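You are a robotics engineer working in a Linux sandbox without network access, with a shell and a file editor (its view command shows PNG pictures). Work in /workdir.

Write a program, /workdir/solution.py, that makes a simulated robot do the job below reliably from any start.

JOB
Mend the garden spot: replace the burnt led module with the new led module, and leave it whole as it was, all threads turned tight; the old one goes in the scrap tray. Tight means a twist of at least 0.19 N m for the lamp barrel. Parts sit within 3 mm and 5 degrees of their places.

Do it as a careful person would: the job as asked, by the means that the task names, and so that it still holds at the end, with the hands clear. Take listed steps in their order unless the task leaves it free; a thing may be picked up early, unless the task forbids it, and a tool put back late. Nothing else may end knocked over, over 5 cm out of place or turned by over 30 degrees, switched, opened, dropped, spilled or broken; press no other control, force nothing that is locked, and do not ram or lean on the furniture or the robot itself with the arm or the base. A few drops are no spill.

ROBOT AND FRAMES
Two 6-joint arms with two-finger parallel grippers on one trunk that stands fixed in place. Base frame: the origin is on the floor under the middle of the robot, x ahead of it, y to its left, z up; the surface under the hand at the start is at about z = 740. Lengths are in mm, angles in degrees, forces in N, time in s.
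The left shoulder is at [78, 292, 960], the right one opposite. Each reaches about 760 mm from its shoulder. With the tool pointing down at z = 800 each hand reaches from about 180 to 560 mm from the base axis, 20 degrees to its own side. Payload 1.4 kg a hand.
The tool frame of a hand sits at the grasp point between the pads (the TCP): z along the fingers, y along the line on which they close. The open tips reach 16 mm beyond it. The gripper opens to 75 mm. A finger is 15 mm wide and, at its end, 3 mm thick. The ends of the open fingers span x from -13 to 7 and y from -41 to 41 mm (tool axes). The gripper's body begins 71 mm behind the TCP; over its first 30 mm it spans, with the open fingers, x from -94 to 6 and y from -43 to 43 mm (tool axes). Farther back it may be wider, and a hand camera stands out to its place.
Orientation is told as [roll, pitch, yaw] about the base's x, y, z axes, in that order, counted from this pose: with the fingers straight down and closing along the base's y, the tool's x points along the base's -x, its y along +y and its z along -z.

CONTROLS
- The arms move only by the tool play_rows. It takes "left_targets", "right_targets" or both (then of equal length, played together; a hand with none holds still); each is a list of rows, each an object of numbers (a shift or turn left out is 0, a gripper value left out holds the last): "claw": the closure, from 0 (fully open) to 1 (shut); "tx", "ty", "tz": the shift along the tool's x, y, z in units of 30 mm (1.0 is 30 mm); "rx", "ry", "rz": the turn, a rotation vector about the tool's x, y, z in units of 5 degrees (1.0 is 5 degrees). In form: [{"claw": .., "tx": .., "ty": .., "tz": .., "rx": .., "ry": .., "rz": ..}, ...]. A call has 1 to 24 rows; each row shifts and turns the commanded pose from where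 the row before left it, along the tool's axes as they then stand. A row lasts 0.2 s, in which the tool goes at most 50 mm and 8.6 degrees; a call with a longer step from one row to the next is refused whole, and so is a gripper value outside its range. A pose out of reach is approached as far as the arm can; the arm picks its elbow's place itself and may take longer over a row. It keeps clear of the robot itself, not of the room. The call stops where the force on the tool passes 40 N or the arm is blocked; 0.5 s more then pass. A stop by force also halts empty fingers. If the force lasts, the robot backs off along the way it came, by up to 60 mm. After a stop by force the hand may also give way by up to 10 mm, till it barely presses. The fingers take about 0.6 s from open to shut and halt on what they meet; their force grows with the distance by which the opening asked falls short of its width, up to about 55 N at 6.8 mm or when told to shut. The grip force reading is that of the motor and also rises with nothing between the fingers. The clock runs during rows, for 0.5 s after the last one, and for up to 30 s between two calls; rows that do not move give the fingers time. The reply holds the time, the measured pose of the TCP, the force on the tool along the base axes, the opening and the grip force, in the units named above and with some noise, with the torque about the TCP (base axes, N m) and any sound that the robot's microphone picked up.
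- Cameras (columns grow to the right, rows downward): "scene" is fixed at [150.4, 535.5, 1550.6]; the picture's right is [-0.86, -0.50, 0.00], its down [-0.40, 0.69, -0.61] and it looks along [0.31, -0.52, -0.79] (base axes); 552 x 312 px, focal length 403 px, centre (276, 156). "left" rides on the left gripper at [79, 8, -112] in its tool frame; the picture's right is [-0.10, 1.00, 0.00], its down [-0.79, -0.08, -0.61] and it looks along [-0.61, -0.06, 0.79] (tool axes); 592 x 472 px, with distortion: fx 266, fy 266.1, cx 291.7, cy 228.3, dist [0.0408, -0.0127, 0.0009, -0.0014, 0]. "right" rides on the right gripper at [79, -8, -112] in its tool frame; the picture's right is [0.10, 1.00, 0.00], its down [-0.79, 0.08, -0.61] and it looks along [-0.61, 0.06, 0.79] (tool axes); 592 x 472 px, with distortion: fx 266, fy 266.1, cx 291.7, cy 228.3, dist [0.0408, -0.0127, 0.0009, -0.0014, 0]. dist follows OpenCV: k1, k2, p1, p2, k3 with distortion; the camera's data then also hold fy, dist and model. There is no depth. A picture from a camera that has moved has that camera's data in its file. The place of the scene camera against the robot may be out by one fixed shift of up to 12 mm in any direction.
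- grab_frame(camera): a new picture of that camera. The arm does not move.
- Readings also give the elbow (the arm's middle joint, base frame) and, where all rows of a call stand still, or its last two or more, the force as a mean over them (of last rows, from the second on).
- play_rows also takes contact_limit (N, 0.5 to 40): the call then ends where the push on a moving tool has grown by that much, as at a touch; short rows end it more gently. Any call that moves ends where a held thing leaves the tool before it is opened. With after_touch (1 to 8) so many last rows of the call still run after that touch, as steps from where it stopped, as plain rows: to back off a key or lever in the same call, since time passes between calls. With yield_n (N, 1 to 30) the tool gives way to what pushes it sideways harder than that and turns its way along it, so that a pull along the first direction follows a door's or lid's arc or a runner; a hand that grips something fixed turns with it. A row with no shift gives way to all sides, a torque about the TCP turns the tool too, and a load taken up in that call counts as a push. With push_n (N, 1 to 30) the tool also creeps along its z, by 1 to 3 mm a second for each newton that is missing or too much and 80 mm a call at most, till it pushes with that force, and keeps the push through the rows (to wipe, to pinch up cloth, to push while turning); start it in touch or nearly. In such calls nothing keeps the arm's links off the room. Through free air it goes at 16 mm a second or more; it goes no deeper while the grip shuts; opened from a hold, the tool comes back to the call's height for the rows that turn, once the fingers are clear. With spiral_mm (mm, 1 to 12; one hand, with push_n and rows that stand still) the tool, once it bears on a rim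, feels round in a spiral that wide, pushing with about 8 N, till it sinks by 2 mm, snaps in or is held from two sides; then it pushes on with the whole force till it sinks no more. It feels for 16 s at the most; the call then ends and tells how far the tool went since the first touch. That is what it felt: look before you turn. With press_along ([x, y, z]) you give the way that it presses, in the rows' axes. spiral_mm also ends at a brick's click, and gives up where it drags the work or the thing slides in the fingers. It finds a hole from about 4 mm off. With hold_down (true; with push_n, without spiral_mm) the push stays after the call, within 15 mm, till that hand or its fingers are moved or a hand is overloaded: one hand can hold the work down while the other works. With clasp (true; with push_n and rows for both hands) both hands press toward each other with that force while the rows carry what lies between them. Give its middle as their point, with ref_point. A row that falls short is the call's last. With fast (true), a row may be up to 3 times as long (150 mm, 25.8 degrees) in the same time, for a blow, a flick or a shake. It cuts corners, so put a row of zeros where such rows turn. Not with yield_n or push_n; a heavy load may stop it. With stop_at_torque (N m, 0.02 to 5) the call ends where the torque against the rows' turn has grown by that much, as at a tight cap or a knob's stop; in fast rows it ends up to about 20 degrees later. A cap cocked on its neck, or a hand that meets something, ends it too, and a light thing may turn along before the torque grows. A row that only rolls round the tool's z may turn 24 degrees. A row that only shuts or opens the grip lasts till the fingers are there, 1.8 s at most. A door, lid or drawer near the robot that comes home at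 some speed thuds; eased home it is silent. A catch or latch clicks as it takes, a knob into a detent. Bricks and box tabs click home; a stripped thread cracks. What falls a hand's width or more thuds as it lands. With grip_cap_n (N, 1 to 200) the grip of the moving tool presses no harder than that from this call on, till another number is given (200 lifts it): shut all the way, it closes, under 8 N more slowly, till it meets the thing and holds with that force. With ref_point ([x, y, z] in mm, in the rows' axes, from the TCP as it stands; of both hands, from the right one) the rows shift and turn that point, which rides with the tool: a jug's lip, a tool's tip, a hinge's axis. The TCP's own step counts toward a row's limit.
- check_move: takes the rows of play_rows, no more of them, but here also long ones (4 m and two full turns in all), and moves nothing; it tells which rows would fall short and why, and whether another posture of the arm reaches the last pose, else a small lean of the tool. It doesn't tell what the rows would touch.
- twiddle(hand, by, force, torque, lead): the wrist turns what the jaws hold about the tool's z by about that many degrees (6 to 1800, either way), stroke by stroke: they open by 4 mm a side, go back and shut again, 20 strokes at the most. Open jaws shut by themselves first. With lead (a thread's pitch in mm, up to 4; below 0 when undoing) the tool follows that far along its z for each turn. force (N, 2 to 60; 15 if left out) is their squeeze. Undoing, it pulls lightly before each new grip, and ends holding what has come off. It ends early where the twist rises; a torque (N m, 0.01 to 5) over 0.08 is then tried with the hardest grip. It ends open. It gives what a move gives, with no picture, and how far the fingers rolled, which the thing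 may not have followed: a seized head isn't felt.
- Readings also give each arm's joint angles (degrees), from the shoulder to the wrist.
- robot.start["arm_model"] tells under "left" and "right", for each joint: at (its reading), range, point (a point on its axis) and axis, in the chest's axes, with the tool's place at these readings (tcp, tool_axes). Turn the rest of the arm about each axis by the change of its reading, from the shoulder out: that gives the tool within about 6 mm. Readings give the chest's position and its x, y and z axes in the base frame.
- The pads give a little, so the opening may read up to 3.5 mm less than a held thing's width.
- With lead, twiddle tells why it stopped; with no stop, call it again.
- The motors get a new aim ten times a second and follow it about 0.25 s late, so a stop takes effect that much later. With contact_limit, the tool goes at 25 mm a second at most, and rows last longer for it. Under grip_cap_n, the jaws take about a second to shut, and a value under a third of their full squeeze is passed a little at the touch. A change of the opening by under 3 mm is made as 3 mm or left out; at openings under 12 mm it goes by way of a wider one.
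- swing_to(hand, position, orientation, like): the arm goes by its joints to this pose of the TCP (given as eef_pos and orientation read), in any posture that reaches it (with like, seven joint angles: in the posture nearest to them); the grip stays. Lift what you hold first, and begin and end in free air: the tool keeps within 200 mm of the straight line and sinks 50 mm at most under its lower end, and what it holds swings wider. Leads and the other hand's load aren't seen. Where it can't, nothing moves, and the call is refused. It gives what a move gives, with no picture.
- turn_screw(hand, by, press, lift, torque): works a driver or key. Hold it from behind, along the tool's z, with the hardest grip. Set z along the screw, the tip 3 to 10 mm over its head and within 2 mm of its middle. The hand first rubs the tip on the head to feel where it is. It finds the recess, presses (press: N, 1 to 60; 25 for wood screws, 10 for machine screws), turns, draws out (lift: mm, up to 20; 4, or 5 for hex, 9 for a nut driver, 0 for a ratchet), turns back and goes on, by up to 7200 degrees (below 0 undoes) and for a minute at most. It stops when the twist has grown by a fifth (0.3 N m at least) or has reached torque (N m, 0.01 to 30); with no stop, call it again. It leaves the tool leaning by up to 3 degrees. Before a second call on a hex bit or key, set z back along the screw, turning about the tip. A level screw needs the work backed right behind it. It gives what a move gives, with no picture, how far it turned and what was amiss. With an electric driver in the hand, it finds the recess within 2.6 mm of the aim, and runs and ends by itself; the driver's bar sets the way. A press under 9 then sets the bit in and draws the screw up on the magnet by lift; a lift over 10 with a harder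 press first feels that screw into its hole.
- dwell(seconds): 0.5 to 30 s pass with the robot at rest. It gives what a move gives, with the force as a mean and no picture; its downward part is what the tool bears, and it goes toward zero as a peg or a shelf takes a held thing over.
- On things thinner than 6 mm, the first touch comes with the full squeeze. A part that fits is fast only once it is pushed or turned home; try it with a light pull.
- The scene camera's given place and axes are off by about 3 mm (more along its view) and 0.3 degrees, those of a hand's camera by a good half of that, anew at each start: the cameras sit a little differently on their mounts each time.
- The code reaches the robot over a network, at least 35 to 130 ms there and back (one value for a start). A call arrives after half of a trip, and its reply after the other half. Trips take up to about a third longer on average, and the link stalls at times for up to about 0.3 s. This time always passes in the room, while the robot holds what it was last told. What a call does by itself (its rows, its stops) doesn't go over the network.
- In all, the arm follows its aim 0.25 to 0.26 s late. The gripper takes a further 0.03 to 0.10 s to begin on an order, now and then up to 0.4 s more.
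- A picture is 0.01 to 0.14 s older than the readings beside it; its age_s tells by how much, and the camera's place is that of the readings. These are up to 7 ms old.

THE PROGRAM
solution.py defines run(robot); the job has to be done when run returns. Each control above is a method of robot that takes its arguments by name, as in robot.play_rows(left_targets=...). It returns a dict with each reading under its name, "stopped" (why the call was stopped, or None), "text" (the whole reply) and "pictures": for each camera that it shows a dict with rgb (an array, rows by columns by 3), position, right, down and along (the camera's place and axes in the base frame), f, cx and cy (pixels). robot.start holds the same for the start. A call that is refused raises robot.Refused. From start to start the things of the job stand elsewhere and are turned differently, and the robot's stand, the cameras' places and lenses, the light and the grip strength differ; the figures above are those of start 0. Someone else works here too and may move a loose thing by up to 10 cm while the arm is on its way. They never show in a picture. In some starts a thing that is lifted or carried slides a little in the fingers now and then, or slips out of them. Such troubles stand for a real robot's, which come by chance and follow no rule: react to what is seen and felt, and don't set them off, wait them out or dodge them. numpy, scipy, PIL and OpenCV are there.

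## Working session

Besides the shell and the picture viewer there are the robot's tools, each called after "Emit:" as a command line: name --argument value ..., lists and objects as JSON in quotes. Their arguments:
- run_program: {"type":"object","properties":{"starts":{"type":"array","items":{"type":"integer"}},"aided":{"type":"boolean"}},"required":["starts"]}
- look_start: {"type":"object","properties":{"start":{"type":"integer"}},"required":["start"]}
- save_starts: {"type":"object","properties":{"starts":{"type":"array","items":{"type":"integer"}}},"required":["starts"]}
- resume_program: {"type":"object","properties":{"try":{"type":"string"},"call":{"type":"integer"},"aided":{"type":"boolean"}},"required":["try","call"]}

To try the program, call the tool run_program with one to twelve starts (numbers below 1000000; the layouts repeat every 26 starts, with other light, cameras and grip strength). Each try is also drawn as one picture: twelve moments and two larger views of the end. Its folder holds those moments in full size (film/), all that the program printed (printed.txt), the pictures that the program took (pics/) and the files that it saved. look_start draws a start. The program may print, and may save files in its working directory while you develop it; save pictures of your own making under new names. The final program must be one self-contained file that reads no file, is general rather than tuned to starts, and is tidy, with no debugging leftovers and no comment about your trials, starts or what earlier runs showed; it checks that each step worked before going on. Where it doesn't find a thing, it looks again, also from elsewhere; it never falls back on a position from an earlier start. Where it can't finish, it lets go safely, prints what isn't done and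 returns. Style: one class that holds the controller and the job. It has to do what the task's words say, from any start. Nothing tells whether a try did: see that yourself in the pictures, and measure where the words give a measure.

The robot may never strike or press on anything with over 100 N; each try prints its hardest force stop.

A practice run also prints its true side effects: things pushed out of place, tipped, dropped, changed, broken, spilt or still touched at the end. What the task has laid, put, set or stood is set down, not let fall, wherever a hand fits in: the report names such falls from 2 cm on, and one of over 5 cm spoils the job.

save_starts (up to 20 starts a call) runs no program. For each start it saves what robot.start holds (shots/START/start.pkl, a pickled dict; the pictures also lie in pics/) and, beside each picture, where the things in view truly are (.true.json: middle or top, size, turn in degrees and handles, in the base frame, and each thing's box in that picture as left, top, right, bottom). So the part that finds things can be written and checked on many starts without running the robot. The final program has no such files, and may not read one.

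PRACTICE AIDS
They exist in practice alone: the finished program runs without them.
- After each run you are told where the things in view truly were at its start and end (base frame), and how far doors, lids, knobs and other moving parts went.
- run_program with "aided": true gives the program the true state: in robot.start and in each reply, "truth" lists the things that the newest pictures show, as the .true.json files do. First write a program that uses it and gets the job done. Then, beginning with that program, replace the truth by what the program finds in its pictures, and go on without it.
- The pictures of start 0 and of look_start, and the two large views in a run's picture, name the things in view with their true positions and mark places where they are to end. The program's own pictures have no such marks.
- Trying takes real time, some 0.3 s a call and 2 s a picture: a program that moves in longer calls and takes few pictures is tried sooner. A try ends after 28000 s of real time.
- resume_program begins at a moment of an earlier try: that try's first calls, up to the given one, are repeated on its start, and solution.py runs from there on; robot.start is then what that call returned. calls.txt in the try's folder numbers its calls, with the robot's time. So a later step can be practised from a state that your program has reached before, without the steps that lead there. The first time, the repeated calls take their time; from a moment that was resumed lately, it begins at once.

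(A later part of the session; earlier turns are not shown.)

```bash
cd /workdir/dev; cat harness.py full.py; cat g2.py ld.py ov.py
```

```text
# ================= dev harness
import pickle, time, sys
np.set_printoptions(precision=2, suppress=True, linewidth=220)
class Log:
    def __init__(s, robot):
        s.r=robot; s.start=robot.start; s.Refused=robot.Refused; s.f=open('log.pkl','wb'); s.n=0; s.truth={}; s.tline=''
        pickle.dump(('start',{},robot.start),s.f); s.eat(robot.start)
    def eat(s,r):
        for t in r.get('truth') or []:
            if 'centre' in t: s.truth[t['name']]=t
    def __getattr__(s,name):
        def call(**kw):
            r=getattr(s.r,name)(**kw); s.n+=1
            pickle.dump((name,kw,r),s.f); s.f.flush()
            old=dict(s.truth); s.eat(r)
            ch=[t for k,t in s.truth.items() if k in old and (old[k]['centre']!=t['centre'] or old[k]['tilt']!=t['tilt'])]
            if ch: print('      truth',' '.join('%s%s t%d y%d|'%(t['name'].split()[-1 if 'burnt' not in t['name'] and 'tray' not in t['name'] else 0],[int(v) for v in t['centre']],t['tilt'],t['yaw']) for t in ch))
            if name!='grab_frame':
                x=[l for l in r['text'].split('\n') if l and not l.startswith(('left_','right_','left joints','right joints','chest','clock','truth','stopped in','stops so far'))]
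                if x or r['stopped']: print('      #%d'%s.n,name,x,(r['stopped'] or '')[:90])
            return r
        return call
    def note(s,**kw):
        pickle.dump(('note',kw,{}),s.f); s.f.flush()
def brief(v):
    if isinstance(v,np.ndarray) and v.shape==(4,4): return '%s/%.1f'%(v[:3,3].round(1),np.degrees(np.arccos(min(1,abs(v[2,2])))))
    if isinstance(v,dict): return '{}'
    if isinstance(v,(tuple,list)): return '('+','.join(map(brief,v))+')'
    if isinstance(v,float): return '%.2f'%v
    return str(v)
def trace(name,before=False):
    f=getattr(LampMender,name,None)
    if f is None: return
    def g(self,*a,**k):
        if before: print('> %s %s t=%.0f #%d'%(name,brief(a),self.reading['clock'],self.robot.n))
        r=f(self,*a,**k)
        if not before or r is not None: print('   %s %s -> %s'%(name,brief(a),brief(r)))
        return r
    setattr(LampMender,name,g)
_fit_shape=fit_shape; LASTFIT=[None]; FITS=[]
def fit_shape(view,shape,guess,*a,**k):
    r=_fit_shape(view,shape,guess,*a,**k); FITS.append(r); LASTFIT[0]=(r[1],round(r[2],2),difference(r[0],guess)); return r
_look=LampMender.look
def look(self,hand,*a,**k):
    t0=self.tool(hand); v=_look(self,hand,*a,**k); t=self.tool(hand)
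    print('   look #%d %s %s %s %s at %s surprise %s F %s gap %.1f'%(self.robot.n,hand,LASTFIT[0][0],LASTFIT[0][1],'' if v['located'] else 'NOT LOCATED',brief(pose(-self.lamp[:3,3])@t),difference(t,t0).round(1),self.reading[hand+'_contact_force'],self.gap(hand)))
    self.robot.note(kind='look',hand=hand,camera=v['camera'],tool=t,gap=self.gap(hand),lamp=self.lamp,places=dict(self.places),held=dict(self.held),located=v['located'],angles=self.angles(hand),truth=dict(self.robot.truth)); return v
LampMender.look=look
_measure=LampMender.measure
def measure(self,view,name,guess,*a,**k):
    del FITS[:]; r=_measure(self,view,name,guess,*a,**k); b=max(FITS,key=lambda f:f[1]*f[2]**2)
    print('   measure',name,None if r is None else brief(pose(-self.lamp[:3,3])@r),b[1],round(b[2],2),difference(b[0],guess[0]).round(1)); return r
LampMender.measure=measure
_settle=LampMender.settle
def settle(self,hand,goal,*a,**k):
    n=self.robot.n; _settle(self,hand,goal,*a,**k); print('   settle',self.robot.n-n,difference(self.tool(hand),goal).round(1))
LampMender.settle=settle
_glide=LampMender.glide
def glide(self,hand,goal,heights,*a,**k):
    r=_glide(self,hand,goal,heights,*a,**k); print('   glide',np.round(heights),difference(self.tool(hand),raised(goal,heights[-1])).round(1)); return r
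LampMender.glide=glide
_swing=LampMender.swing
def swing(self,hand,middle,angle,**k):
    r=_swing(self,hand,middle,angle,**k)
    if self.gap(hand)<60: report(self,hand,'swung %.0f'%angle)
    return r
LampMender.swing=swing
_feel=LampMender.feel_in
def feel_in(self,hand):
    report(self,hand,'FEEL'); _feel(self,hand); report(self,hand,'felt')
LampMender.feel_in=feel_in
_th=LampMender.twist_home
def twist_home(self,hand,*a):
    n=self.robot.n; r=_th(self,hand,*a); report(self,hand,'twist_home %s %d'%(r,self.robot.n-n)); return r
LampMender.twist_home=twist_home
for n in ('grip','lift','set_down','locate','release','find_lamp','calibrate_arm','unscrew','screw_on','enter','lower_barrel','take_off','scrap_burnt_led','put_in','close_lamp','find_tray','let_go'): trace(n,True)
for n in ('parking_spot','lean_for','calibrate_mount','spot_tray','stroke_range','line_up','sink','surrounded_by'): trace(n)
def checkpoint(name):
    f=getattr(LampMender,name)
    def g(self,*a,**k):
        save(self,'c%d.pkl'%self.robot.n); return f(self,*a,**k)
    setattr(LampMender,name,g)
for n in ('take_off','scrap_burnt_led','put_in','close_lamp','screw_on'): checkpoint(n)
def save(m,name): pickle.dump({k:v for k,v in m.__dict__.items() if k not in('robot','reading')},open(name,'wb')); print('SAVED',name,'at',m.robot.n)
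def restore(robot,name):
    m=LampMender.__new__(LampMender); m.__dict__.update(pickle.load(open(name,'rb'))); m.robot=robot; m.reading=robot.start; return m
def report(m,h,tag=''):
    r=m.reading; print('   ',tag,'t=%.0f'%r['clock'],brief(pose(-m.lamp[:3,3])@m.tool(h)),'yaw %.1f'%np.degrees(np.arctan2(-m.tool(h)[0,1],m.tool(h)[1,1])),'F',r[h+'_contact_force'],'T',r[h+'_torque'],r[h+'_finger_gap'],r[h+'_grasp_force'])
def run(robot):
    import traceback
    out=sys.stdout; sys.stdout=open('trace.txt','w')
    robot=Log(robot); m=LampMender(robot); end='?'
    try: m.mend(); end='DONE'
    except Exception as e: traceback.print_exc(file=sys.stdout); end='FAILED %s'%e
    sys.stdout.close(); sys.stdout=out
    T=open('trace.txt').read().split('\n')
    c=lambda a,b='': sum(a in l and l.endswith(b) for l in T)
    print(end,robot.n,'| feel',c('FEEL'),'lineup-',c('line_up','False'),'sink-',c('sink','False'),'ground-',c('surrounded','False'),'none',c('measure','') and c(' None '),[l for l in T if l.startswith('the')])
# held-part slides and moved things
import re,sys,glob,os,numpy as np
for d in sorted(sum([glob.glob('/workdir/runs/%s*'%a) for a in sys.argv[1:]],[])):
    f=d+'/trace.txt' if os.path.exists(d+'/trace.txt') else d+'/printed.txt'
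    ctx=''; out=[]; first=False
    for l in open(f):
        if l.startswith('> '): ctx=l.split()[1]
        m=re.match(r'\s+measure (.*?) (None|\[.*\]/[\d.]+) (\d+) ([\d.]+) \[(.*)\]',l)
        if m and ctx in('lift','set_down','lower_onto_lamp','enter','lower_barrel'):
            c=np.array(m.group(5).split(),float)
            if m.group(2)=='None' or np.linalg.norm(c[:3])>1.5 or np.linalg.norm(c[3:])>2: out.append('  %s %s'%(ctx,l.strip()[8:]))
        if m and ctx=='grip' and (m.group(2)=='None'): out.append('  %s %s'%(ctx,l.strip()[8:]))
        if 'left the tool' in l or 'thud' in l: out.append('  '+ctx+l.strip()[:150])
    print(os.path.basename(d)); print('\n'.join(out))
import pickle,glob,numpy as np,sys
np.set_printoptions(precision=2, suppress=True, linewidth=220)
def load(run,notes=False):
    f=open(f'/workdir/runs/{run}/log.pkl','rb'); out=[]
    while True:
        try: x=pickle.load(f)
        except EOFError: break
        if notes or x[0]!='note': out.append(x)
    return out
"""ov.py run idx... : overlay predicted edges on looks (by call number)"""
import sys,pickle
src=open('/workdir/dev/vision.py').read()+open('/workdir/dev/control.py').read(); exec(src)
np.set_printoptions(precision=2,suppress=True,linewidth=200)
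def load(path):
    out=[]
    with open(path,'rb') as f:
        while True:
            try: out.append(pickle.load(f))
            except EOFError: return out
def looks(run):
    import glob
    L=load(glob.glob('/workdir/runs/%s*/log.pkl'%run)[0]); n=0; out={}; last=None; rd=L[0][2]
    for name,kw,r in L[1:]:
        if name!='note':
            n+=1
            if name=='grab_frame': last=r
            else: rd=r
        elif kw['kind']=='look':
            p=last['pictures'][kw['hand']]; v=dict(p,rgb=p['rgb'].astype(np.float32),camera=kw['camera'],hulls=[E@inv(kw['tool']) for E in hand_hulls(kw['gap'])])
            places=dict(kw['places'],**{nm:kw['tool']@hold for h,(nm,hold) in kw['held'].items() if h==kw['hand']})
            out[n]=dict(kw,view=v,all=places,reading=rd,pic=p)
    return out
def draw(view,items,s=2,crop=None):
    im=cv2.resize((255*(view['rgb'][...,::-1]/255.)**.75).astype(np.uint8),None,fx=s,fy=s,interpolation=cv2.INTER_CUBIC)
    for X,c in items:
        for u,v in project(view,X): cv2.circle(im,(int((u+.5)*s),int((v+.5)*s)),1 if s>1 else 0,c,-1)
    im=np.ascontiguousarray(im[::-1,::-1])
    return np.ascontiguousarray(im[crop[1]*s:crop[3]*s,crop[0]*s:crop[2]*s]) if crop else im
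def overlay(k,s=2,crop=None):
    sc=[(k['lamp'],BASE)]+[(p,SHAPES[n]) for n,p in k['all'].items()]; it=[]
    for i in range(len(sc)):
        X=visible_edges(k['view'],[sc[i]]+sc[:i]+sc[i+1:],'ground')[0]
        if len(X): it.append((apply(sc[i][0],X),(255,255,0) if i==0 else (255,0,255)))
    return draw(k['view'],it,s,crop)
if __name__=='__main__':
    import argparse
    a=argparse.ArgumentParser(); a.add_argument('run'); a.add_argument('n',type=int,nargs='+'); a.add_argument('-s',type=int,default=1); a.add_argument('-c',type=int,default=2); a.add_argument('--crop',type=int,nargs=4); a=a.parse_args()
    K=looks(a.run); ims=[]
    for n in a.n:
        im=overlay(K[n],a.s,a.crop); cv2.putText(im,str(n),(5,15),0,.5,(0,255,255)); ims.append(im); print(n,'age',K[n]['pic'].get('age_s'))
    while len(ims)%a.c and len(ims)>a.c: ims.append(0*ims[0])
    cv2.imwrite('/workdir/pics/z.png',np.vstack([np.hstack(ims[i:i+a.c]) for i in range(0,len(ims),a.c)]))
```

```bash
cd /workdir/dev; sed -n 205,485p control.py
```

```text
    def follow(self, hand, goals, **options):
        """Takes the tool through true poses, as far as the joints allow; tells whether it got through."""
        chain, aims = self.chain[hand], [self.command[hand]]
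        for goal in goals:
            self.aim[hand], self.target[hand] = goal, self.angles_for(hand, goal, self.target[hand], ROOM_TO_MOVE)
            angles = np.clip(self.target[hand] + self.trim[hand], *(chain['range'].T + [[0.5], [-0.5]]))
            aims += line(aims[-1], forward(chain, angles)[0], 45, 8.4)
        return all(self.play(hand, aims[k:k + 24], **options) for k in range(1, len(aims), 24))

    def move(self, hand, *goals, step=20, **options):
        corners = [self.aim[hand], *goals]
        return self.follow(hand, [p for a, b in zip(corners, goals) for p in line(a, b, step)], **options)

    def retrim(self, hand, gain=0.6):
        """Offsets the command by a share of what the soft joints lag behind their target."""
        self.trim[hand] = np.clip(self.trim[hand] + gain * (self.target[hand] - self.angles(hand)), -3, 3)

    def close_to(self, hand, goal, within):
        miss = difference(self.tool(hand), goal)
        return max(norm(miss[:3]), norm(miss[3:])) < within

    def settle(self, hand, goal, within=1.0, tries=6):
        """Trims the command until the tool is close enough to a pose."""
        for _ in range(tries):
            if self.close_to(hand, goal, within):
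                break
            self.retrim(hand, 0.5)
            self.follow(hand, [goal, goal])

    def glide(self, hand, goal, heights):
        """Goes slowly to heights over a pose in turn, trimming out the joints' lag on the way."""
        for height in heights:
            stop = raised(goal, height)
            self.retrim(hand)
            if not self.move(hand, stop, stop, step=5):
                break

    def travel(self, hand, goal):
        """Goes to a pose over all things near the way, and no higher than that takes."""
        start = self.tool(hand)
        name, hold = self.held.get(hand, (None, pose([0, 0, FINGERTIP])))
        obstacles = rim_points(self.scene(without=name))
        way = np.array([(p @ hold)[:3, 3] for p in line(start, goal, 15)])
        near = norm(obstacles[:, None, :2] - way[:, :2], axis=2).min(1) < 75
        height = max([TABLE + PARTS['barrel']['height'], *obstacles[near, 2]]) + 12
        ends = [raised(end, max(0, height - (end @ hold)[2, 3])) for end in (start, goal)]
        self.trim[hand] = 0.5 * self.trim[hand]
        return self.move(hand, ends[0], ends[0], ends[1], ends[1], goal, goal)

    def set_gap(self, hand, gap):
        self.play(hand, [self.command[hand]], 1 - gap / OPEN)

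    def squeeze(self, hand, name, force):
        self.play(hand, [self.command[hand]] * 2, 1.0, grip_cap_n=force)
        if not self.grips(hand, name):
            self.set_gap(hand, self.opening(name))
            raise RuntimeError(f'the fingers missed the {name}')

    def grips(self, hand, name):
        return -4 < self.gap(hand) - PARTS[name]['width'] < 1.5

    def rest(self, hand):
        start = self.tool(hand)
        self.move(hand, raised(start, max(0, TABLE + 160 - start[2, 3])), fingertips_at(REST[hand], 0, 15), step=35)

    # ------------------------------------------------------------ seeing

    def snapshot(self, hand):
        self.reading = self.robot.dwell(seconds=0.6)
        picture = self.robot.grab_frame(camera=hand)['pictures'][hand]
        return self.posed(hand, dict(picture, rgb=picture['rgb'].astype(np.float32)))

    def posed(self, hand, view):
        """The view with the camera and the hand placed by what is known now."""
        tool = self.tool(hand)
        return dict(view, camera=tool @ self.mount[hand],
                    hulls=[planes @ inv(tool) for planes in hand_hulls(self.gap(hand))])

    def adopt(self, hand, seen_lamp):
        """Corrects the arm's model so that the lamp is seen where it stands."""
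        self.learn(hand, self.lamp @ inv(seen_lamp) @ self.tool(hand))

    def look(self, hand, doubt=1):
        """A new view; if it shows enough of the lamp base, the arm's model is corrected by it."""
        view = self.snapshot(hand)
        tool = self.tool(hand)[:3, 3]
        seen, count, share = fit_shape(view, BASE, self.lamp, doubt * np.repeat([6, 2], 3), (10 * doubt, 5, 3),
                                       self.scene()[1:], pivot=tool)
        view['located'] = count > 80 and share > 0.7 and norm(tool - self.lamp[:3, 3]) < 280
        if view['located']:
            self.adopt(hand, seen)
        view = self.posed(hand, view)
        colours = plan_view(view, GRID)
        self.free = (self.free | colours['green']) & ~(colours['red'] | colours['yellow'])
        return view

    def calibrate_mount(self, hand, view):
        """Places the camera on the hand by the outlines of the fingers."""
        view = dict(view, camera=self.mount[hand])
        fingers, _, share = fit(view, lambda _: finger_edges(self.gap(hand)), np.eye(4),
                                np.repeat([4, 0.01], 3), (20, 10, 5, 3, 3))
        if share > 0.65:
            self.mount[hand] = inv(fingers) @ self.mount[hand]
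        return share > 0.65

    def spot_lamp(self, view):
        """Searches a view for the lamp with its barrel on."""
        best = None, 80, 0
        for place in scan(view, SHAPES['barrel'], np.array([430, 20, TABLE + THREAD_END]), 300):
            barrel, _, share = fit_shape(view, SHAPES['barrel'], pose(place), [15, 15, 15, 4, 4, 1], (8, 4, 3))
            for yaw in range(-80, 90, 20) if share > 0.5 else ():
                found = fit_shape(view, WHOLE_LAMP, barrel @ pose([0, 0, -THREAD_END], [0, 0, yaw]),
                                  [15, 15, 15, 4, 4, 15], (16, 8, 4, 3))
                if found[1] > best[1] and found[2] > 0.7:
                    best = found
        return best[0]

    def find_lamp(self, hand):
        """Looks for the lamp from one place after another and ties the hand to it."""
        side = 1 if hand == 'left' else -1
        mounted = False
        for x, y, heading in [(280, 140, 20), (270, 60, 30), (330, 200, 45), (230, 120, 0), (350, 100, 10)]:
            self.move(hand, fingertips_at([x, side * y, 985], -side * heading, 5), step=35)
            view = self.snapshot(hand)
            mounted = mounted or self.calibrate_mount(hand, view)
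            seen = self.spot_lamp(self.posed(hand, view))
            if seen is not None and mounted:
                if self.lamp is None:
                    self.lamp = pose([*seen[:2, 3], TABLE], [0, 0, turn_of(seen[:3, :3])[2]])
                    self.places = {name: raised(self.lamp, PARTS[name]['seat']) for name in ('burnt led', 'optics')}
                    self.places['barrel'] = raised(self.lamp, THREAD_END)
                alike = seen[:3, 0] @ self.lamp[:3, 0] > 0
                self.adopt(hand, seen if alike else seen @ pose(turn=[0, 0, 180]))
                return
        raise RuntimeError('the lamp was not found')

    def calibrate_arm(self, hand):
        """Looks at the lamp in several postures, to learn the errors of the joints."""
        bearing = self.bearing(hand, self.on_lamp(0))
        back = -apply(pose(turn=[0, 0, bearing]), np.array([1.0, 0, 0]))
        for away, height, swing, least in [(90, 190, 0, 10), (50, 160, 40, 0), (50, 160, -40, 0), (25, 145, 0, 20)]:
            goals = (fingertips_at(self.on_lamp(height) + away * back, bearing + swing, lean)
                     for lean in range(least, 41, 5))
            goal = next((goal for goal in goals if self.reaches(hand, [goal])), None)
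            if goal is not None:
                self.move(hand, goal, step=30)
                self.look(hand, doubt=2)
        if len(self.sightings[hand]) < 3:
            raise RuntimeError('the lamp was lost from sight')

    def measure(self, view, name, guesses, doubt, reaches=(10, 5, 3)):
        """The pose of a part near one of some guesses, or None if the view doesn't show it there.

        The doubt tells how far off the guesses may be: sideways, in height and in tilt.
        """
        spread = np.r_[np.repeat(doubt, [2, 1, 2]), 0.01]
        ground = 'floor' if 'led' in name else 'ground'
        fits = [fit_shape(view, SHAPES[name], guess, spread, reaches, self.scene(without=name), ground)
                for guess in guesses]
        place, count, share = max(fits, key=lambda found: found[1] * found[2] ** 2)
        return place if count >= 18 and share > 0.6 else None

    def search(self, view, name, around, radius):
        """The pose of a part that stands near a place, or None."""
        place = self.measure(view, name, [pose(around)], (10, 2, 1))
        ground = 'floor' if 'led' in name else 'ground'
        level = np.r_[around[:2], TABLE + 2]
        for centre in scan(view, SHAPES[name], level, radius, ground) if place is None else ():
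            place = self.measure(view, name, [pose(centre)], (10, 2, 1), (6, 4, 3))
            if place is not None:
                break
        return place

    def views(self, hand, around, height):
        """Views of a place on the table, first from close by and then from other sides."""
        for above, swing, shift in [(height, 0, (0, 0)), (190, 0, (0, 0)), (190, 40, (0, 0)), (190, -40, (0, 0)),
                                    (190, 0, (0, 110)), (190, 0, (0, -110)), (190, 0, (-110, 0))]:
            point = np.r_[around[:2] + shift, TABLE]
            heading = self.bearing(hand, point) + swing
            back = -apply(pose(turn=[0, 0, heading]), np.array([1.0, 0, 0]))
            goals = (fingertips_at(point + away * back + above * UP, heading, lean)
                     for lean, away in [(0, 15), (10, 30), (20, 50), (25, 90), (25, 150)])
            goal = next((goal for goal in goals if self.reaches(hand, [goal])), None)
            if goal is not None:
                self.travel(hand, goal)
                yield self.look(hand)

    def locate(self, hand, name, around):
        """Looks for a part near a place."""
        for view in self.views(hand, around, max(110, around[2] - TABLE + PARTS[name]['height'] + 40)):
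            place = self.search(view, name, around, 200)
            if place is not None:
                self.places[name] = place
                return
        raise RuntimeError(f'the {name} was not found')

    def spot_tray(self, view):
        """The middle of the red scrap tray's floor, or None unless the view shows most of the tray."""
        red = plan_view(view, GRID + 16 * UP)['red'].astype(np.uint8)
        count, labels, stats, _ = cv2.connectedComponentsWithStats(red)
        areas = stats[1:, cv2.CC_STAT_AREA] * CELL ** 2
        if count < 2 or areas.max() < 10000:
            return None
        outline = cv2.convexHull(GRID[labels == areas.argmax() + 1][:, :2].astype(np.float32))
        middle, size, _ = cv2.minAreaRect(outline)
        return np.r_[middle, TABLE + TRAY_FLOOR] if min(size) > 105 and 125 < max(size) < 185 else None

    def find_tray(self, hand, around):
        for view in self.views(hand, around, 150):
            self.tray = self.spot_tray(view)
            if self.tray is not None:
                return
        raise RuntimeError('the scrap tray was not found')

    def in_front_of(self, hand):
        return np.r_[self.chain[hand]['point'][0, :2] + [350, 0], TABLE + TRAY_FLOOR]

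    # ------------------------------------------------------------ handling parts

    @staticmethod
    def opening(name):
        return min(OPEN, PARTS[name]['width'] + 22)

    @staticmethod
    def hover(name):
        """How far over its grasp the hand is clear of a part."""
        return PARTS[name]['height'] - PARTS[name]['grip_at'] + 15

    def heading_at(self, hand, name, point, lean, margin=10, room=ROOM_TO_PLAN):
        """A heading with which the hand can grip and lift a part at a point, or None."""
        part = PARTS[name]
        obstacles = rim_points(self.scene(without=name))
        if norm(point[:2] - self.lamp[:2, 3]) < 30:
            obstacles = obstacles[norm(obstacles[:, :2] - point[:2], axis=1) > 40]
        lift = max(TABLE + part['mouth'] + CLEAR - point[2], self.hover(name))
        for heading in self.bearing(hand, point) + np.array([0, 25, -25, 50, -50, 80, -80]):
            goal = fingertips_at(point + part['grip_at'] * UP, heading, lean)
            if (clearance(goal, self.opening(name), obstacles) > margin
                    and self.reaches(hand, [goal, raised(goal, lift)], room)):
                return heading
        return None

    def lean_for(self, hand, name, *points):
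        """A lean with which the hand can handle a part at each point, if possible with a well bent elbow."""
        for room, most in [(ROOM_TO_SPARE, 25), (ROOM_TO_PLAN, 40)]:
            for lean in range(0, most + 1, 5):
                if all(self.heading_at(hand, name, point, lean, room=room) is not None for point in points):
                    return lean
        raise RuntimeError(f'the {name} is out of reach')

    def over_lamp(self, place):
        return norm(place[:2, 3] - self.lamp[:2, 3]) < 6

    def grip(self, hand, name, destination):
        """Grips a part where it stands, in a way that also serves at its destination."""
        part = PARTS[name]
        mounted = self.over_lamp(self.places[name])
        if mounted:
            self.places[name] = raised(self.lamp, part['seat'])
        point = self.places[name][:3, 3]
        self.lean = self.lean_for(hand, name, point, destination)
        goal = fingertips_at(point + part['grip_at'] * UP, self.heading_at(hand, name, point, self.lean), self.lean)
        self.set_gap(hand, self.opening(name))
        self.travel(hand, raised(goal, self.hover(name)))
        for heights in ([16, 11], [7, 3, 0], None, None):
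            view = self.look(hand)
            place = self.places[name] if mounted else self.measure(view, name, [self.places[name]], (5, 1.5, 1))
            if place is None:
                raise RuntimeError(f'the {name} is no longer where it was')
            self.places[name] = place
            aim = pose(place[:3, 3] - point) @ goal
            if heights:
                self.glide(hand, aim, heights)
            elif self.close_to(hand, aim, part['within']):
                break
            else:
                self.settle(hand, aim, 0.8 * part['within'])
        self.squeeze(hand, name, part['squeeze'])
        hold = inv(self.tool(hand)) @ self.places.pop(name)
        hold[1, 3] = 0
```

```bash
cd /workdir/dev; python g2.py 024 025 028 029 | cut -c1-150; ls ../runs | tail -40
```

```text
024_start0
  lift optics [ 1.6 -2.  93.3]/0.6 162 0.91 [-0.8 -1.1  1.  -0.3  0.3 -0. ]
  lower_onto_lamp barrel [-0.1 -0.  57.4]/2.5 149 0.83 [ 1.1 -0.4 -0.  -0.8 -1.9  0. ]
024_start18
  set_down burnt led [ -60.9 -324.5   23.9]/0.3 75 0.89 [-1.   0.3  1.4  0.3  0.1 -0. ]
  lower_onto_lamp new led [-3.4  1.6 66.3]/0.9 46 0.94 [-1.3 -0.7  1.7 -0.2  0.4  0. ]
025_start1
  lift optics [ 0.5  1.  87.1]/0.7 146 0.94 [-0.2 -0.2  1.5  0.7  0.9 -0. ]
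  grip#187 play_rows [] stopped in row 2 (right hand): the held thing left the tool; the commanded pose is now the
025_start11
  grip barrel None 5 0.04 [-1.3 -2.  -0.2  0.1  0.   0. ]
  lower_onto_lamp barrel None 57 0.36 [ 1.2 -1.8 -1.3 -1.9 -2.4  0. ]
  lower_onto_lamp barrel [-0.2 -0.  56.5]/0.6 126 0.82 [ 1.7 -0.7  1.9 -0.5 -1.8 -0. ]
025_start12
  lift optics [-0.8  0.5 86.4]/0.7 181 0.95 [ 0.1 -0.2  1.5 -0.   0.8 -0. ]
  lower_onto_lamp barrel [ 0.2 -0.2 56.2]/0.4 131 0.77 [-5.2  3.8  2.   3.7  5.3 -0. ]
025_start2
  lift optics [-0.4  0.3 86.5]/0.4 177 0.95 [ 0.5 -0.3  1.7  0.4  0.   0. ]
  lift new led [ 29.7 298.2  21.5]/1.0 53 0.93 [ 3.2  0.2  1.5  0.2 -0.4 -0. ]
  lower_onto_lamp barrel [-0.1  0.1 56.3]/0.1 151 0.86 [-2.5  1.1  2.2  1.3  3.2 -0. ]
025_start24
  lift burnt led [ 0.   0.4 76.2]/0.8 67 0.83 [ 0.1 -0.5  2.5  0.7  0.7 -0. ]
  set_down burnt led [   3.6 -182.4   25.8]/1.1 67 0.8 [-0.9 -0.4  1.3  0.1  0.2 -0. ]
  lower_onto_lamp barrel None 60 0.37 [ 1.6 -2.1 -1.7 -1.9 -2.1 -0. ]
  lower_onto_lamp barrel None 74 0.48 [-0.9  0.6  2.2 -2.5 -3.4 -0. ]
  lower_onto_lamp barrel [-0.3 -0.3 57.9]/3.6 112 0.7 [ 3.3 -0.7 -0.  -1.1 -4.4  0. ]
025_start4
  lift optics [ 0.8 -0.1 88.3]/0.6 153 0.87 [0.1 0.  1.6 0.8 0.5 0. ]
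  lower_onto_lamp barrel [  4.5  -0.7 127.9]/0.7 126 0.75 [ 0.1  0.2 -2.   0.1 -0.1  0. ]
025_start7
  lift barrel [  0.5  -0.9 134.5]/0.5 114 0.69 [ 0.3 -0.4  1.7  0.4  0.3 -0. ]
  lift optics [ 1.1 -0.  90.1]/0.7 148 0.94 [ 0.4 -0.3  2.1 -0.1  0.6 -0. ]
025_start9
  lift optics [ 0.1 -0.7 87.3]/0.5 152 0.9 [ 0.9 -0.5  2.1  0.5  0.6 -0. ]
  lower_onto_lamp barrel [  1.7  -1.  117.9]/1.2 117 0.79 [ 1.3  0.8 -0.1  1.  -1.5  0. ]
  lower_onto_lamp barrel [-0.1 -0.3 56.1]/0.4 132 0.84 [-1.6 -0.1  3.8 -0.2  2.5 -0. ]
028_start10
  lift optics [ 0.5 -0.9 84.3]/1.1 157 0.9 [ 0.4 -0.3  2.9  1.2  0.6  0. ]
  grip#187 play_rows [] stopped in row 2 (right hand): the held thing left the tool; the commanded pose is now the
  lift burnt led [ 0.4 -0.3 81.6]/0.4 49 0.92 [ 1.1  1.2  1.9 -0.   0.2 -0. ]
028_start13

028_start14
  lift optics [ 0.3 -0.8 81.8]/0.8 142 0.94 [ 0.1 -0.2  2.3  0.4  0.6  0. ]
  lift burnt led [-1.1  0.5 81.7]/0.2 69 0.82 [-0.1 -0.2  1.6  0.2 -0.3 -0. ]
  lift new led [110.  271.1  26.5]/1.1 56 0.98 [ 1.5 -0.2  0.2  0.1 -0.3  0. ]
028_start15
  lift optics [ 1.1 -0.4 81.4]/0.8 141 0.92 [ 0.3 -0.3  1.6 -0.1  1.  -0. ]
  set_down optics [-112.5  -47.8   34.6]/1.0 156 0.94 [ 0.3 -0.3 -2.8 -0.8 -0.9 -0. ]
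  enter barrel [ -4.3  -5.  142.9]/1.2 122 0.76 [-1.7 -1.2  0.1 -0.1 -0.1 -0. ]
028_start16

028_start3
  lift optics [ 1.2 -0.8 81.5]/0.6 151 0.92 [ 0.9 -0.6  1.4  0.5  0.9 -0. ]
  lift burnt led [ 0.4  2.2 83.8]/0.2 46 0.82 [ 0.8  0.9  1.5 -0.1 -0.  -0. ]
  lift new led [ 45.1 262.6  26.4]/1.1 53 0.95 [ 3.2  0.3  1.3  0.1 -0.3 -0. ]
028_start5
  lift burnt led [ 0.1  1.5 81.1]/0.7 66 0.9 [ 0.9  1.5  1.7  0.7 -0.6 -0. ]
028_start8
  lift optics [ 0.4 -1.3 80.7]/0.7 145 0.87 [ 0.2 -0.1  1.5  0.8  0.2  0. ]
029_start19
  lift barrel None 50 0.3 [-1.3 -1.2  0.8 -0.9  0.4 -0. ]
  lift barrel None 81 0.56 [-12.5  -6.2 -15.9  -6.4  13.6  -0.1]
  set_down barrel None 47 0.28 [-0.4 -1.5 -1.7 -0.6 -0.2  0. ]
  set_down barrel [-93.8  63.4  19.8]/0.9 137 0.9 [ -8.1 -12.2 -17.6 -13.1   9.2  -0.1]
  lift optics [ 1.1 -0.9 86.2]/0.9 163 0.9 [ 0.5 -0.3  2.3  1.3  0.4  0. ]
  lift burnt led [ 0.2  1.9 83.4]/0.6 49 0.89 [ 0.7  0.9  1.2 -0.1 -0.1 -0. ]
  lift optics [-119.4  -43.4   21.1]/1.1 152 0.84 [ 1.4 -1.   0.7 -0.  -0.1 -0. ]
029_start20
  lift burnt led [ 0.1  0.3 81.8]/0.6 68 0.81 [ 0.   0.   1.6  0.4 -0.2  0. ]
029_start21
  lift optics [-0.3 -0.8 82. ]/0.4 139 0.89 [ 0.2 -0.2  1.6  0.3  0.6  0. ]
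  lift burnt led [ 2.4  0.8 82.5]/0.1 47 0.9 [ 1.4  1.5  2.7 -0.1 -0.  -0. ]
029_start22
  lift optics [ 2.9 -2.6 82.9]/0.4 150 0.94 [-0.2 -0.   1.9  0.2  0.5 -0. ]
  lift burnt led [ 1.1  1.  85. ]/0.8 66 0.8 [ 1.   1.   2.4  0.5 -0.3 -0. ]
  set_down burnt led [ -42.7 -301.8   42.8]/0.3 55 0.65 [-0.8 -0.1  1.3  0.3  0.1 -0. ]
029_start23
  lift burnt led [-0.   1.4 82.3]/0.8 60 0.82 [ 0.6  0.8  1.3  0.2 -0.5 -0. ]
  set_down burnt led [  56.9 -318.9   44.9]/0.2 54 0.7 [-1.3  0.   0.9  0.1  0.  -0. ]
  lift optics [-98.6 -66.6  17.7]/0.4 151 0.88 [ 1.7 -1.6  0.8 -0.2 -0.1  0. ]
029_start25
  set_down burnt led [  14.6 -337.1   42.8]/0.7 71 0.81 [-1.1  0.2  1.3  0.3  0.7 -0. ]
  lift optics [-19.  136.4  18.4]/0.7 162 0.98 [ 1.6 -0.9  0.4 -0.2 -0.   0. ]
029_start29
  lift optics [ 1.1 -1.7 82.4]/0.4 145 0.93 [ 0.4 -0.4  1.4  0.   0.5 -0. ]
  lift burnt led [-0.5  0.  82.5]/0.6 59 0.89 [ 0.8  1.   1.6  0.5 -0.5 -0. ]
  lift new led [ 46.1 263.2  25.3]/0.8 56 0.97 [ 2.4  0.3  0.4  0.1 -0.2 -0. ]
029_start40
  lift optics [ 0.6 -2.5 81.1]/0.5 143 0.92 [ 0.7 -0.7  1.5  0.2  0.6 -0. ]
029_start43
  lift barrel [ -1.2   0.5 140.1]/0.4 142 0.83 [ 0.5 -0.4  1.4 -0.   0.1 -0. ]
  lift optics [ 0.5  1.2 82. ]/0.2 192 0.96 [-0.1  0.   1.5  0.2  0.1  0. ]
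  lift burnt led [ 1.2  2.3 84.7]/0.3 53 0.93 [ 1.5  1.2  2.8 -0.  -0.2 -0. ]
  enter new led [ 2.7 -1.3 60.6]/2.6 57 0.97 [ 1.3 -1.  -1.4  1.5  2.5 -0. ]
029_start44
  lift optics [ 0.3  1.1 83. ]/0.8 160 0.97 [ 0.3 -0.6  2.7 -0.4  0.7  0. ]
  lift burnt led [ 0.4 -0.6 82.2]/0.4 71 0.82 [ 0.1 -0.1  1.6  0.1 -0.6 -0. ]
  enter new led [ 1.3 -2.  59.9]/2.0 37 0.82 [ 0.9 -1.3 -1.5  1.3  1.8 -0. ]
029_start52
  lift burnt led [ 1.3  0.3 83. ]/0.4 32 0.65 [ 1.   0.9  0.9 -0.1  0.2 -0. ]
  set_down burnt led None 19 0.38 [-2.1 -0.7 -1.7  0.  -0.2  0. ]
  set_down burnt led None 30 0.41 [-3.6 -0.3 -3.3  0.   0.1  0. ]
  set_down burnt led None 22 0.45 [-0.2 -0.   0.3  0.  -0.3  0. ]
  set_down burnt led None 25 0.47 [-2.9 -0.3 -3.3 -1.7 10.3  0. ]
029_start58
  lift optics [ 1.6  0.  83.4]/1.2 140 0.88 [ 0.1 -0.   1.9  1.   1.   0. ]
018_start17
018_start6
019_start17
020_start17
021_start17
022_start0
022_start6
023_start6
024_start0
024_start18
025_start1
025_start11
025_start12
025_start2
025_start24
025_start4
025_start7
025_start9
026_start18
027_start4
028_start10
028_start13
028_start14
028_start15
028_start16
028_start3
028_start5
028_start8
029_start19
029_start20
029_start21
029_start22
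029_start23
029_start25
029_start29
029_start40
029_start43
029_start44
029_start52
029_start58
```

```bash
cd /workdir/dev; sed -n 485,505p control.py; grep -n "" ../runs/029_start19/trace.txt | sed -n 1,400p | grep -n -i -A22 "> lift" | cut -c1-230 | sed -n 1,60p
```

```text
        hold[1, 3] = 0
        self.held[hand] = name, hold

    def held_place(self, hand):
        return self.tool(hand) @ self.held[hand][1]

    def check_hold(self, hand):
        """Makes sure that the part is still in the fingers; if not, it is taken to lie below them."""
        name, _ = self.held[hand]
        if not self.grips(hand, name):
            self.places[name] = pose([*self.held_place(hand)[:2, 3], TABLE])
            del self.held[hand]
            self.set_gap(hand, self.opening(name))
            raise RuntimeError(f'the {name} slipped out of the fingers')

    def see_held(self, hand):
        """Measures anew how the held part sits in the fingers; gives the view."""
        view = self.look(hand)
        self.check_hold(hand)
        name, hold = self.held[hand]
        tool = self.tool(hand)
58:58:> lift (left) t=198 #100
59-59:      truth barrel[460, 92, 837] t0 y-51|
60-60:      truth louvre[461, 92, 852] t0 y-90| barrel[461, 92, 851] t0 y-54| lens[461, 92, 842] t0 y-90|
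61-61:      truth louvre[460, 92, 852] t0 y-90| barrel[459, 92, 870] t0 y-54| lens[460, 92, 842] t0 y-90|
62-62:      truth louvre[461, 91, 852] t0 y-90| barrel[459, 91, 900] t1 y-54|
63-63:   glide [37. 59. 82.] [ 0.8  0.2  3.8 -0.2 -0.6  0.1]
64-64:   look #106 left 264 0.95  at [  0.7  -0.  190.2]/0.8 surprise [-1.4 -1.2 -0.7  0.1 -0.1 -0. ] F [-3.6, 2.1, -1.7] gap 52.5
65-65:   measure barrel None 50 0.3 [-1.3 -1.2  0.8 -0.9  0.4 -0. ]
66-66:   measure barrel None 81 0.56 [-12.5  -6.2 -15.9  -6.4  13.6  -0.1]
67-67:   parking_spot (left,barrel) -> [368. 148. 740.]
68-68:> set_down (left,[368. 148. 740.],green) t=206 #106
69-69:      truth barrel[363, 154, 796] t1 y-23|
70-70:      truth barrel[364, 153, 795] t1 y-23|
71-71:   look #109 left 258 0.84  at [-93.2  66.3  85.2]/0.4 surprise [ 1.6  0.1  0.7 -0.7 -0.2 -0.1] F [-0.5, -0.5, -1.1] gap 52.5
72-72:   measure barrel None 47 0.28 [-0.4 -1.5 -1.7 -0.6 -0.2  0. ]
73-73:   measure barrel [-93.8  63.4  19.8]/0.9 137 0.9 [ -8.1 -12.2 -17.6 -13.1   9.2  -0.1]
74-74:   surrounded_by ({},green,[368. 148. 740.],39.00) -> True
75-75:      truth barrel[363, 154, 795] t0 y-22|
76-76:      truth barrel[362, 154, 788] t0 y-22|
77-77:   glide [20 10] [-0.3 -0.5  2.8 -0.2  0.2 -0. ]
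78-78:      truth barrel[361, 154, 775] t0 y-22|
79-79:   look #114 left 205 0.81  at [-95.6  66.2  65.3]/0.8 surprise [ 0.4 -0.2  0.8  0.1  0.   0.4] F [0.2, 1.4, 6.8] gap 52.5
80-80:   measure barrel [-97.6  64.1  -0.2]/0.7 111 0.73 [-0.2  0.2 -0.1 -0.   0.2 -0. ]
--
94:94:> lift (left) t=240 #130
95-95:      truth louvre[462, 91, 860] t0 y-90| lens[462, 91, 849] t0 y-91| reflector[462, 92, 826] t0 y-90|
96-96:      truth louvre[461, 91, 876] t0 y-90| lens[461, 91, 865] t0 y-91| reflector[461, 92, 842] t0 y-90|
97-97:   glide [24.] [-0.2 -0.6 -0.4 -0.  -0.1 -0.1]
98-98:      truth louvre[462, 91, 878] t0 y-90| lens[462, 91, 867] t0 y-91| reflector[462, 92, 844] t0 y-90|
99-99:   look #134 left 363 0.94  at [  0.3  -0.5 108.2]/0.4 surprise [ 0.9  0.7  0.3 -0.3 -0.3 -0.1] F [-1.2, 1.3, -1.2] gap 42.3
100-100:   measure optics [ 1.1 -0.9 86.2]/0.9 163 0.9 [ 0.5 -0.3  2.3  1.3  0.4  0. ]
101-101:   parking_spot (left,optics) -> [344.  40. 740.]
102-102:> set_down (left,[344.  40. 740.],green) t=244 #134
103-103:      truth louvre[344, 45, 831] t1 y-104| lens[344, 45, 821] t1 y-105| reflector[344, 46, 797] t1 y-105|
104-104:      truth lens[344, 45, 820] t1 y-105| reflector[345, 45, 797] t1 y-105|
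105-105:   look #137 left 192 0.8  at [-119.9  -42.9   60.9]/1.3 surprise [-1.5 -0.9 -0.7  0.3 -0.7 -0.4] F [-0.1, 0.5, 0.2] gap 42.3
106-106:   measure optics [-119.   -43.7   39.1]/1.0 172 0.91 [-0.1  0.1  0.2  0.  -0.   0. ]
107-107:   surrounded_by ({},green,[344.  40. 740.],33.50) -> True
108-108:      truth louvre[345, 45, 813] t1 y-104| lens[345, 45, 803] t1 y-105| reflector[345, 45, 779] t1 y-105|
109-109:      truth louvre[344, 45, 801] t1 y-104| lens[344, 46, 791] t1 y-105| reflector[344, 46, 768] t1 y-105|
110-110:   glide [20 10] [-0.5 -0.3 -0.4  0.  -0.3 -0.1]
111-111:      truth louvre[343, 46, 793] t1 y-104| lens[343, 47, 782] t1 y-105| reflector[343, 47, 759] t1 y-105|
112-112:      #140 play_rows [] stopped in row 5 (left hand): the force on the tool changed by as much as was asked; the c
113-113:      truth louvre[344, 46, 793] t1 y-104| lens[344, 46, 782] t1 y-105| reflector[343, 46, 759] t1 y-105|
114-114:   look #142 left 99 0.76  at [-119.2  -43.    20.7]/1.3 surprise [ 3.  -0.6 -2.2 -0.2 -0.5  0.6] F [-1.5, 1.8, 0.7] gap 42.3
115-115:   measure optics [-118.3  -43.9   -1. ]/0.8 169 0.91 [ 0.   0.   0.2  0.1 -0.1  0. ]
116-116:   sink (left,[344.  40. 740.],-42.50,(5)) -> True
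--
130:130:> lift (right) t=283 #160
131-131:      truth burnt[460, 94, 818] t0 y-90|
132-132:      truth burnt[460, 95, 830] t1 y-90|
133-133:   glide [24.] [ 1.1  0.2 -0.9  0.5 -0.3 -0. ]
134-134:   look #164 right 367 0.88  at [ -3.3  -1.9 107. ]/25.7 surprise [-1.2  0.2 -0.9  0.1  0.2  0.2] F [1.2, 1.2, -1.1] gap 26.7
135-135:   measure burnt led [ 0.2  1.9 83.4]/0.6 49 0.89 [ 0.7  0.9  1.2 -0.1 -0.1 -0. ]
136-136:> find_tray (right,[ 438.69 -133.07  744.  ]) t=287 #164
137-137:      truth burnt[428, -125, 892] t24 y-108|
138-138:      truth burnt[428, -125, 893] t24 y-108|
139-139:   look #167 right 211 0.92  at [ -36.5 -216.4  165.4]/1.7 surprise [ 2.7  3.4 -0.5  0.8 -0.6 -0.5] F [0.5, -0.1, -1.4] gap 26.7
140-140:   spot_tray ({}) -> [ 442.93 -127.66  744.  ]
141-141:> set_down (right,[ 442.93 -127.66  744.  ],red) t=293 #167
```

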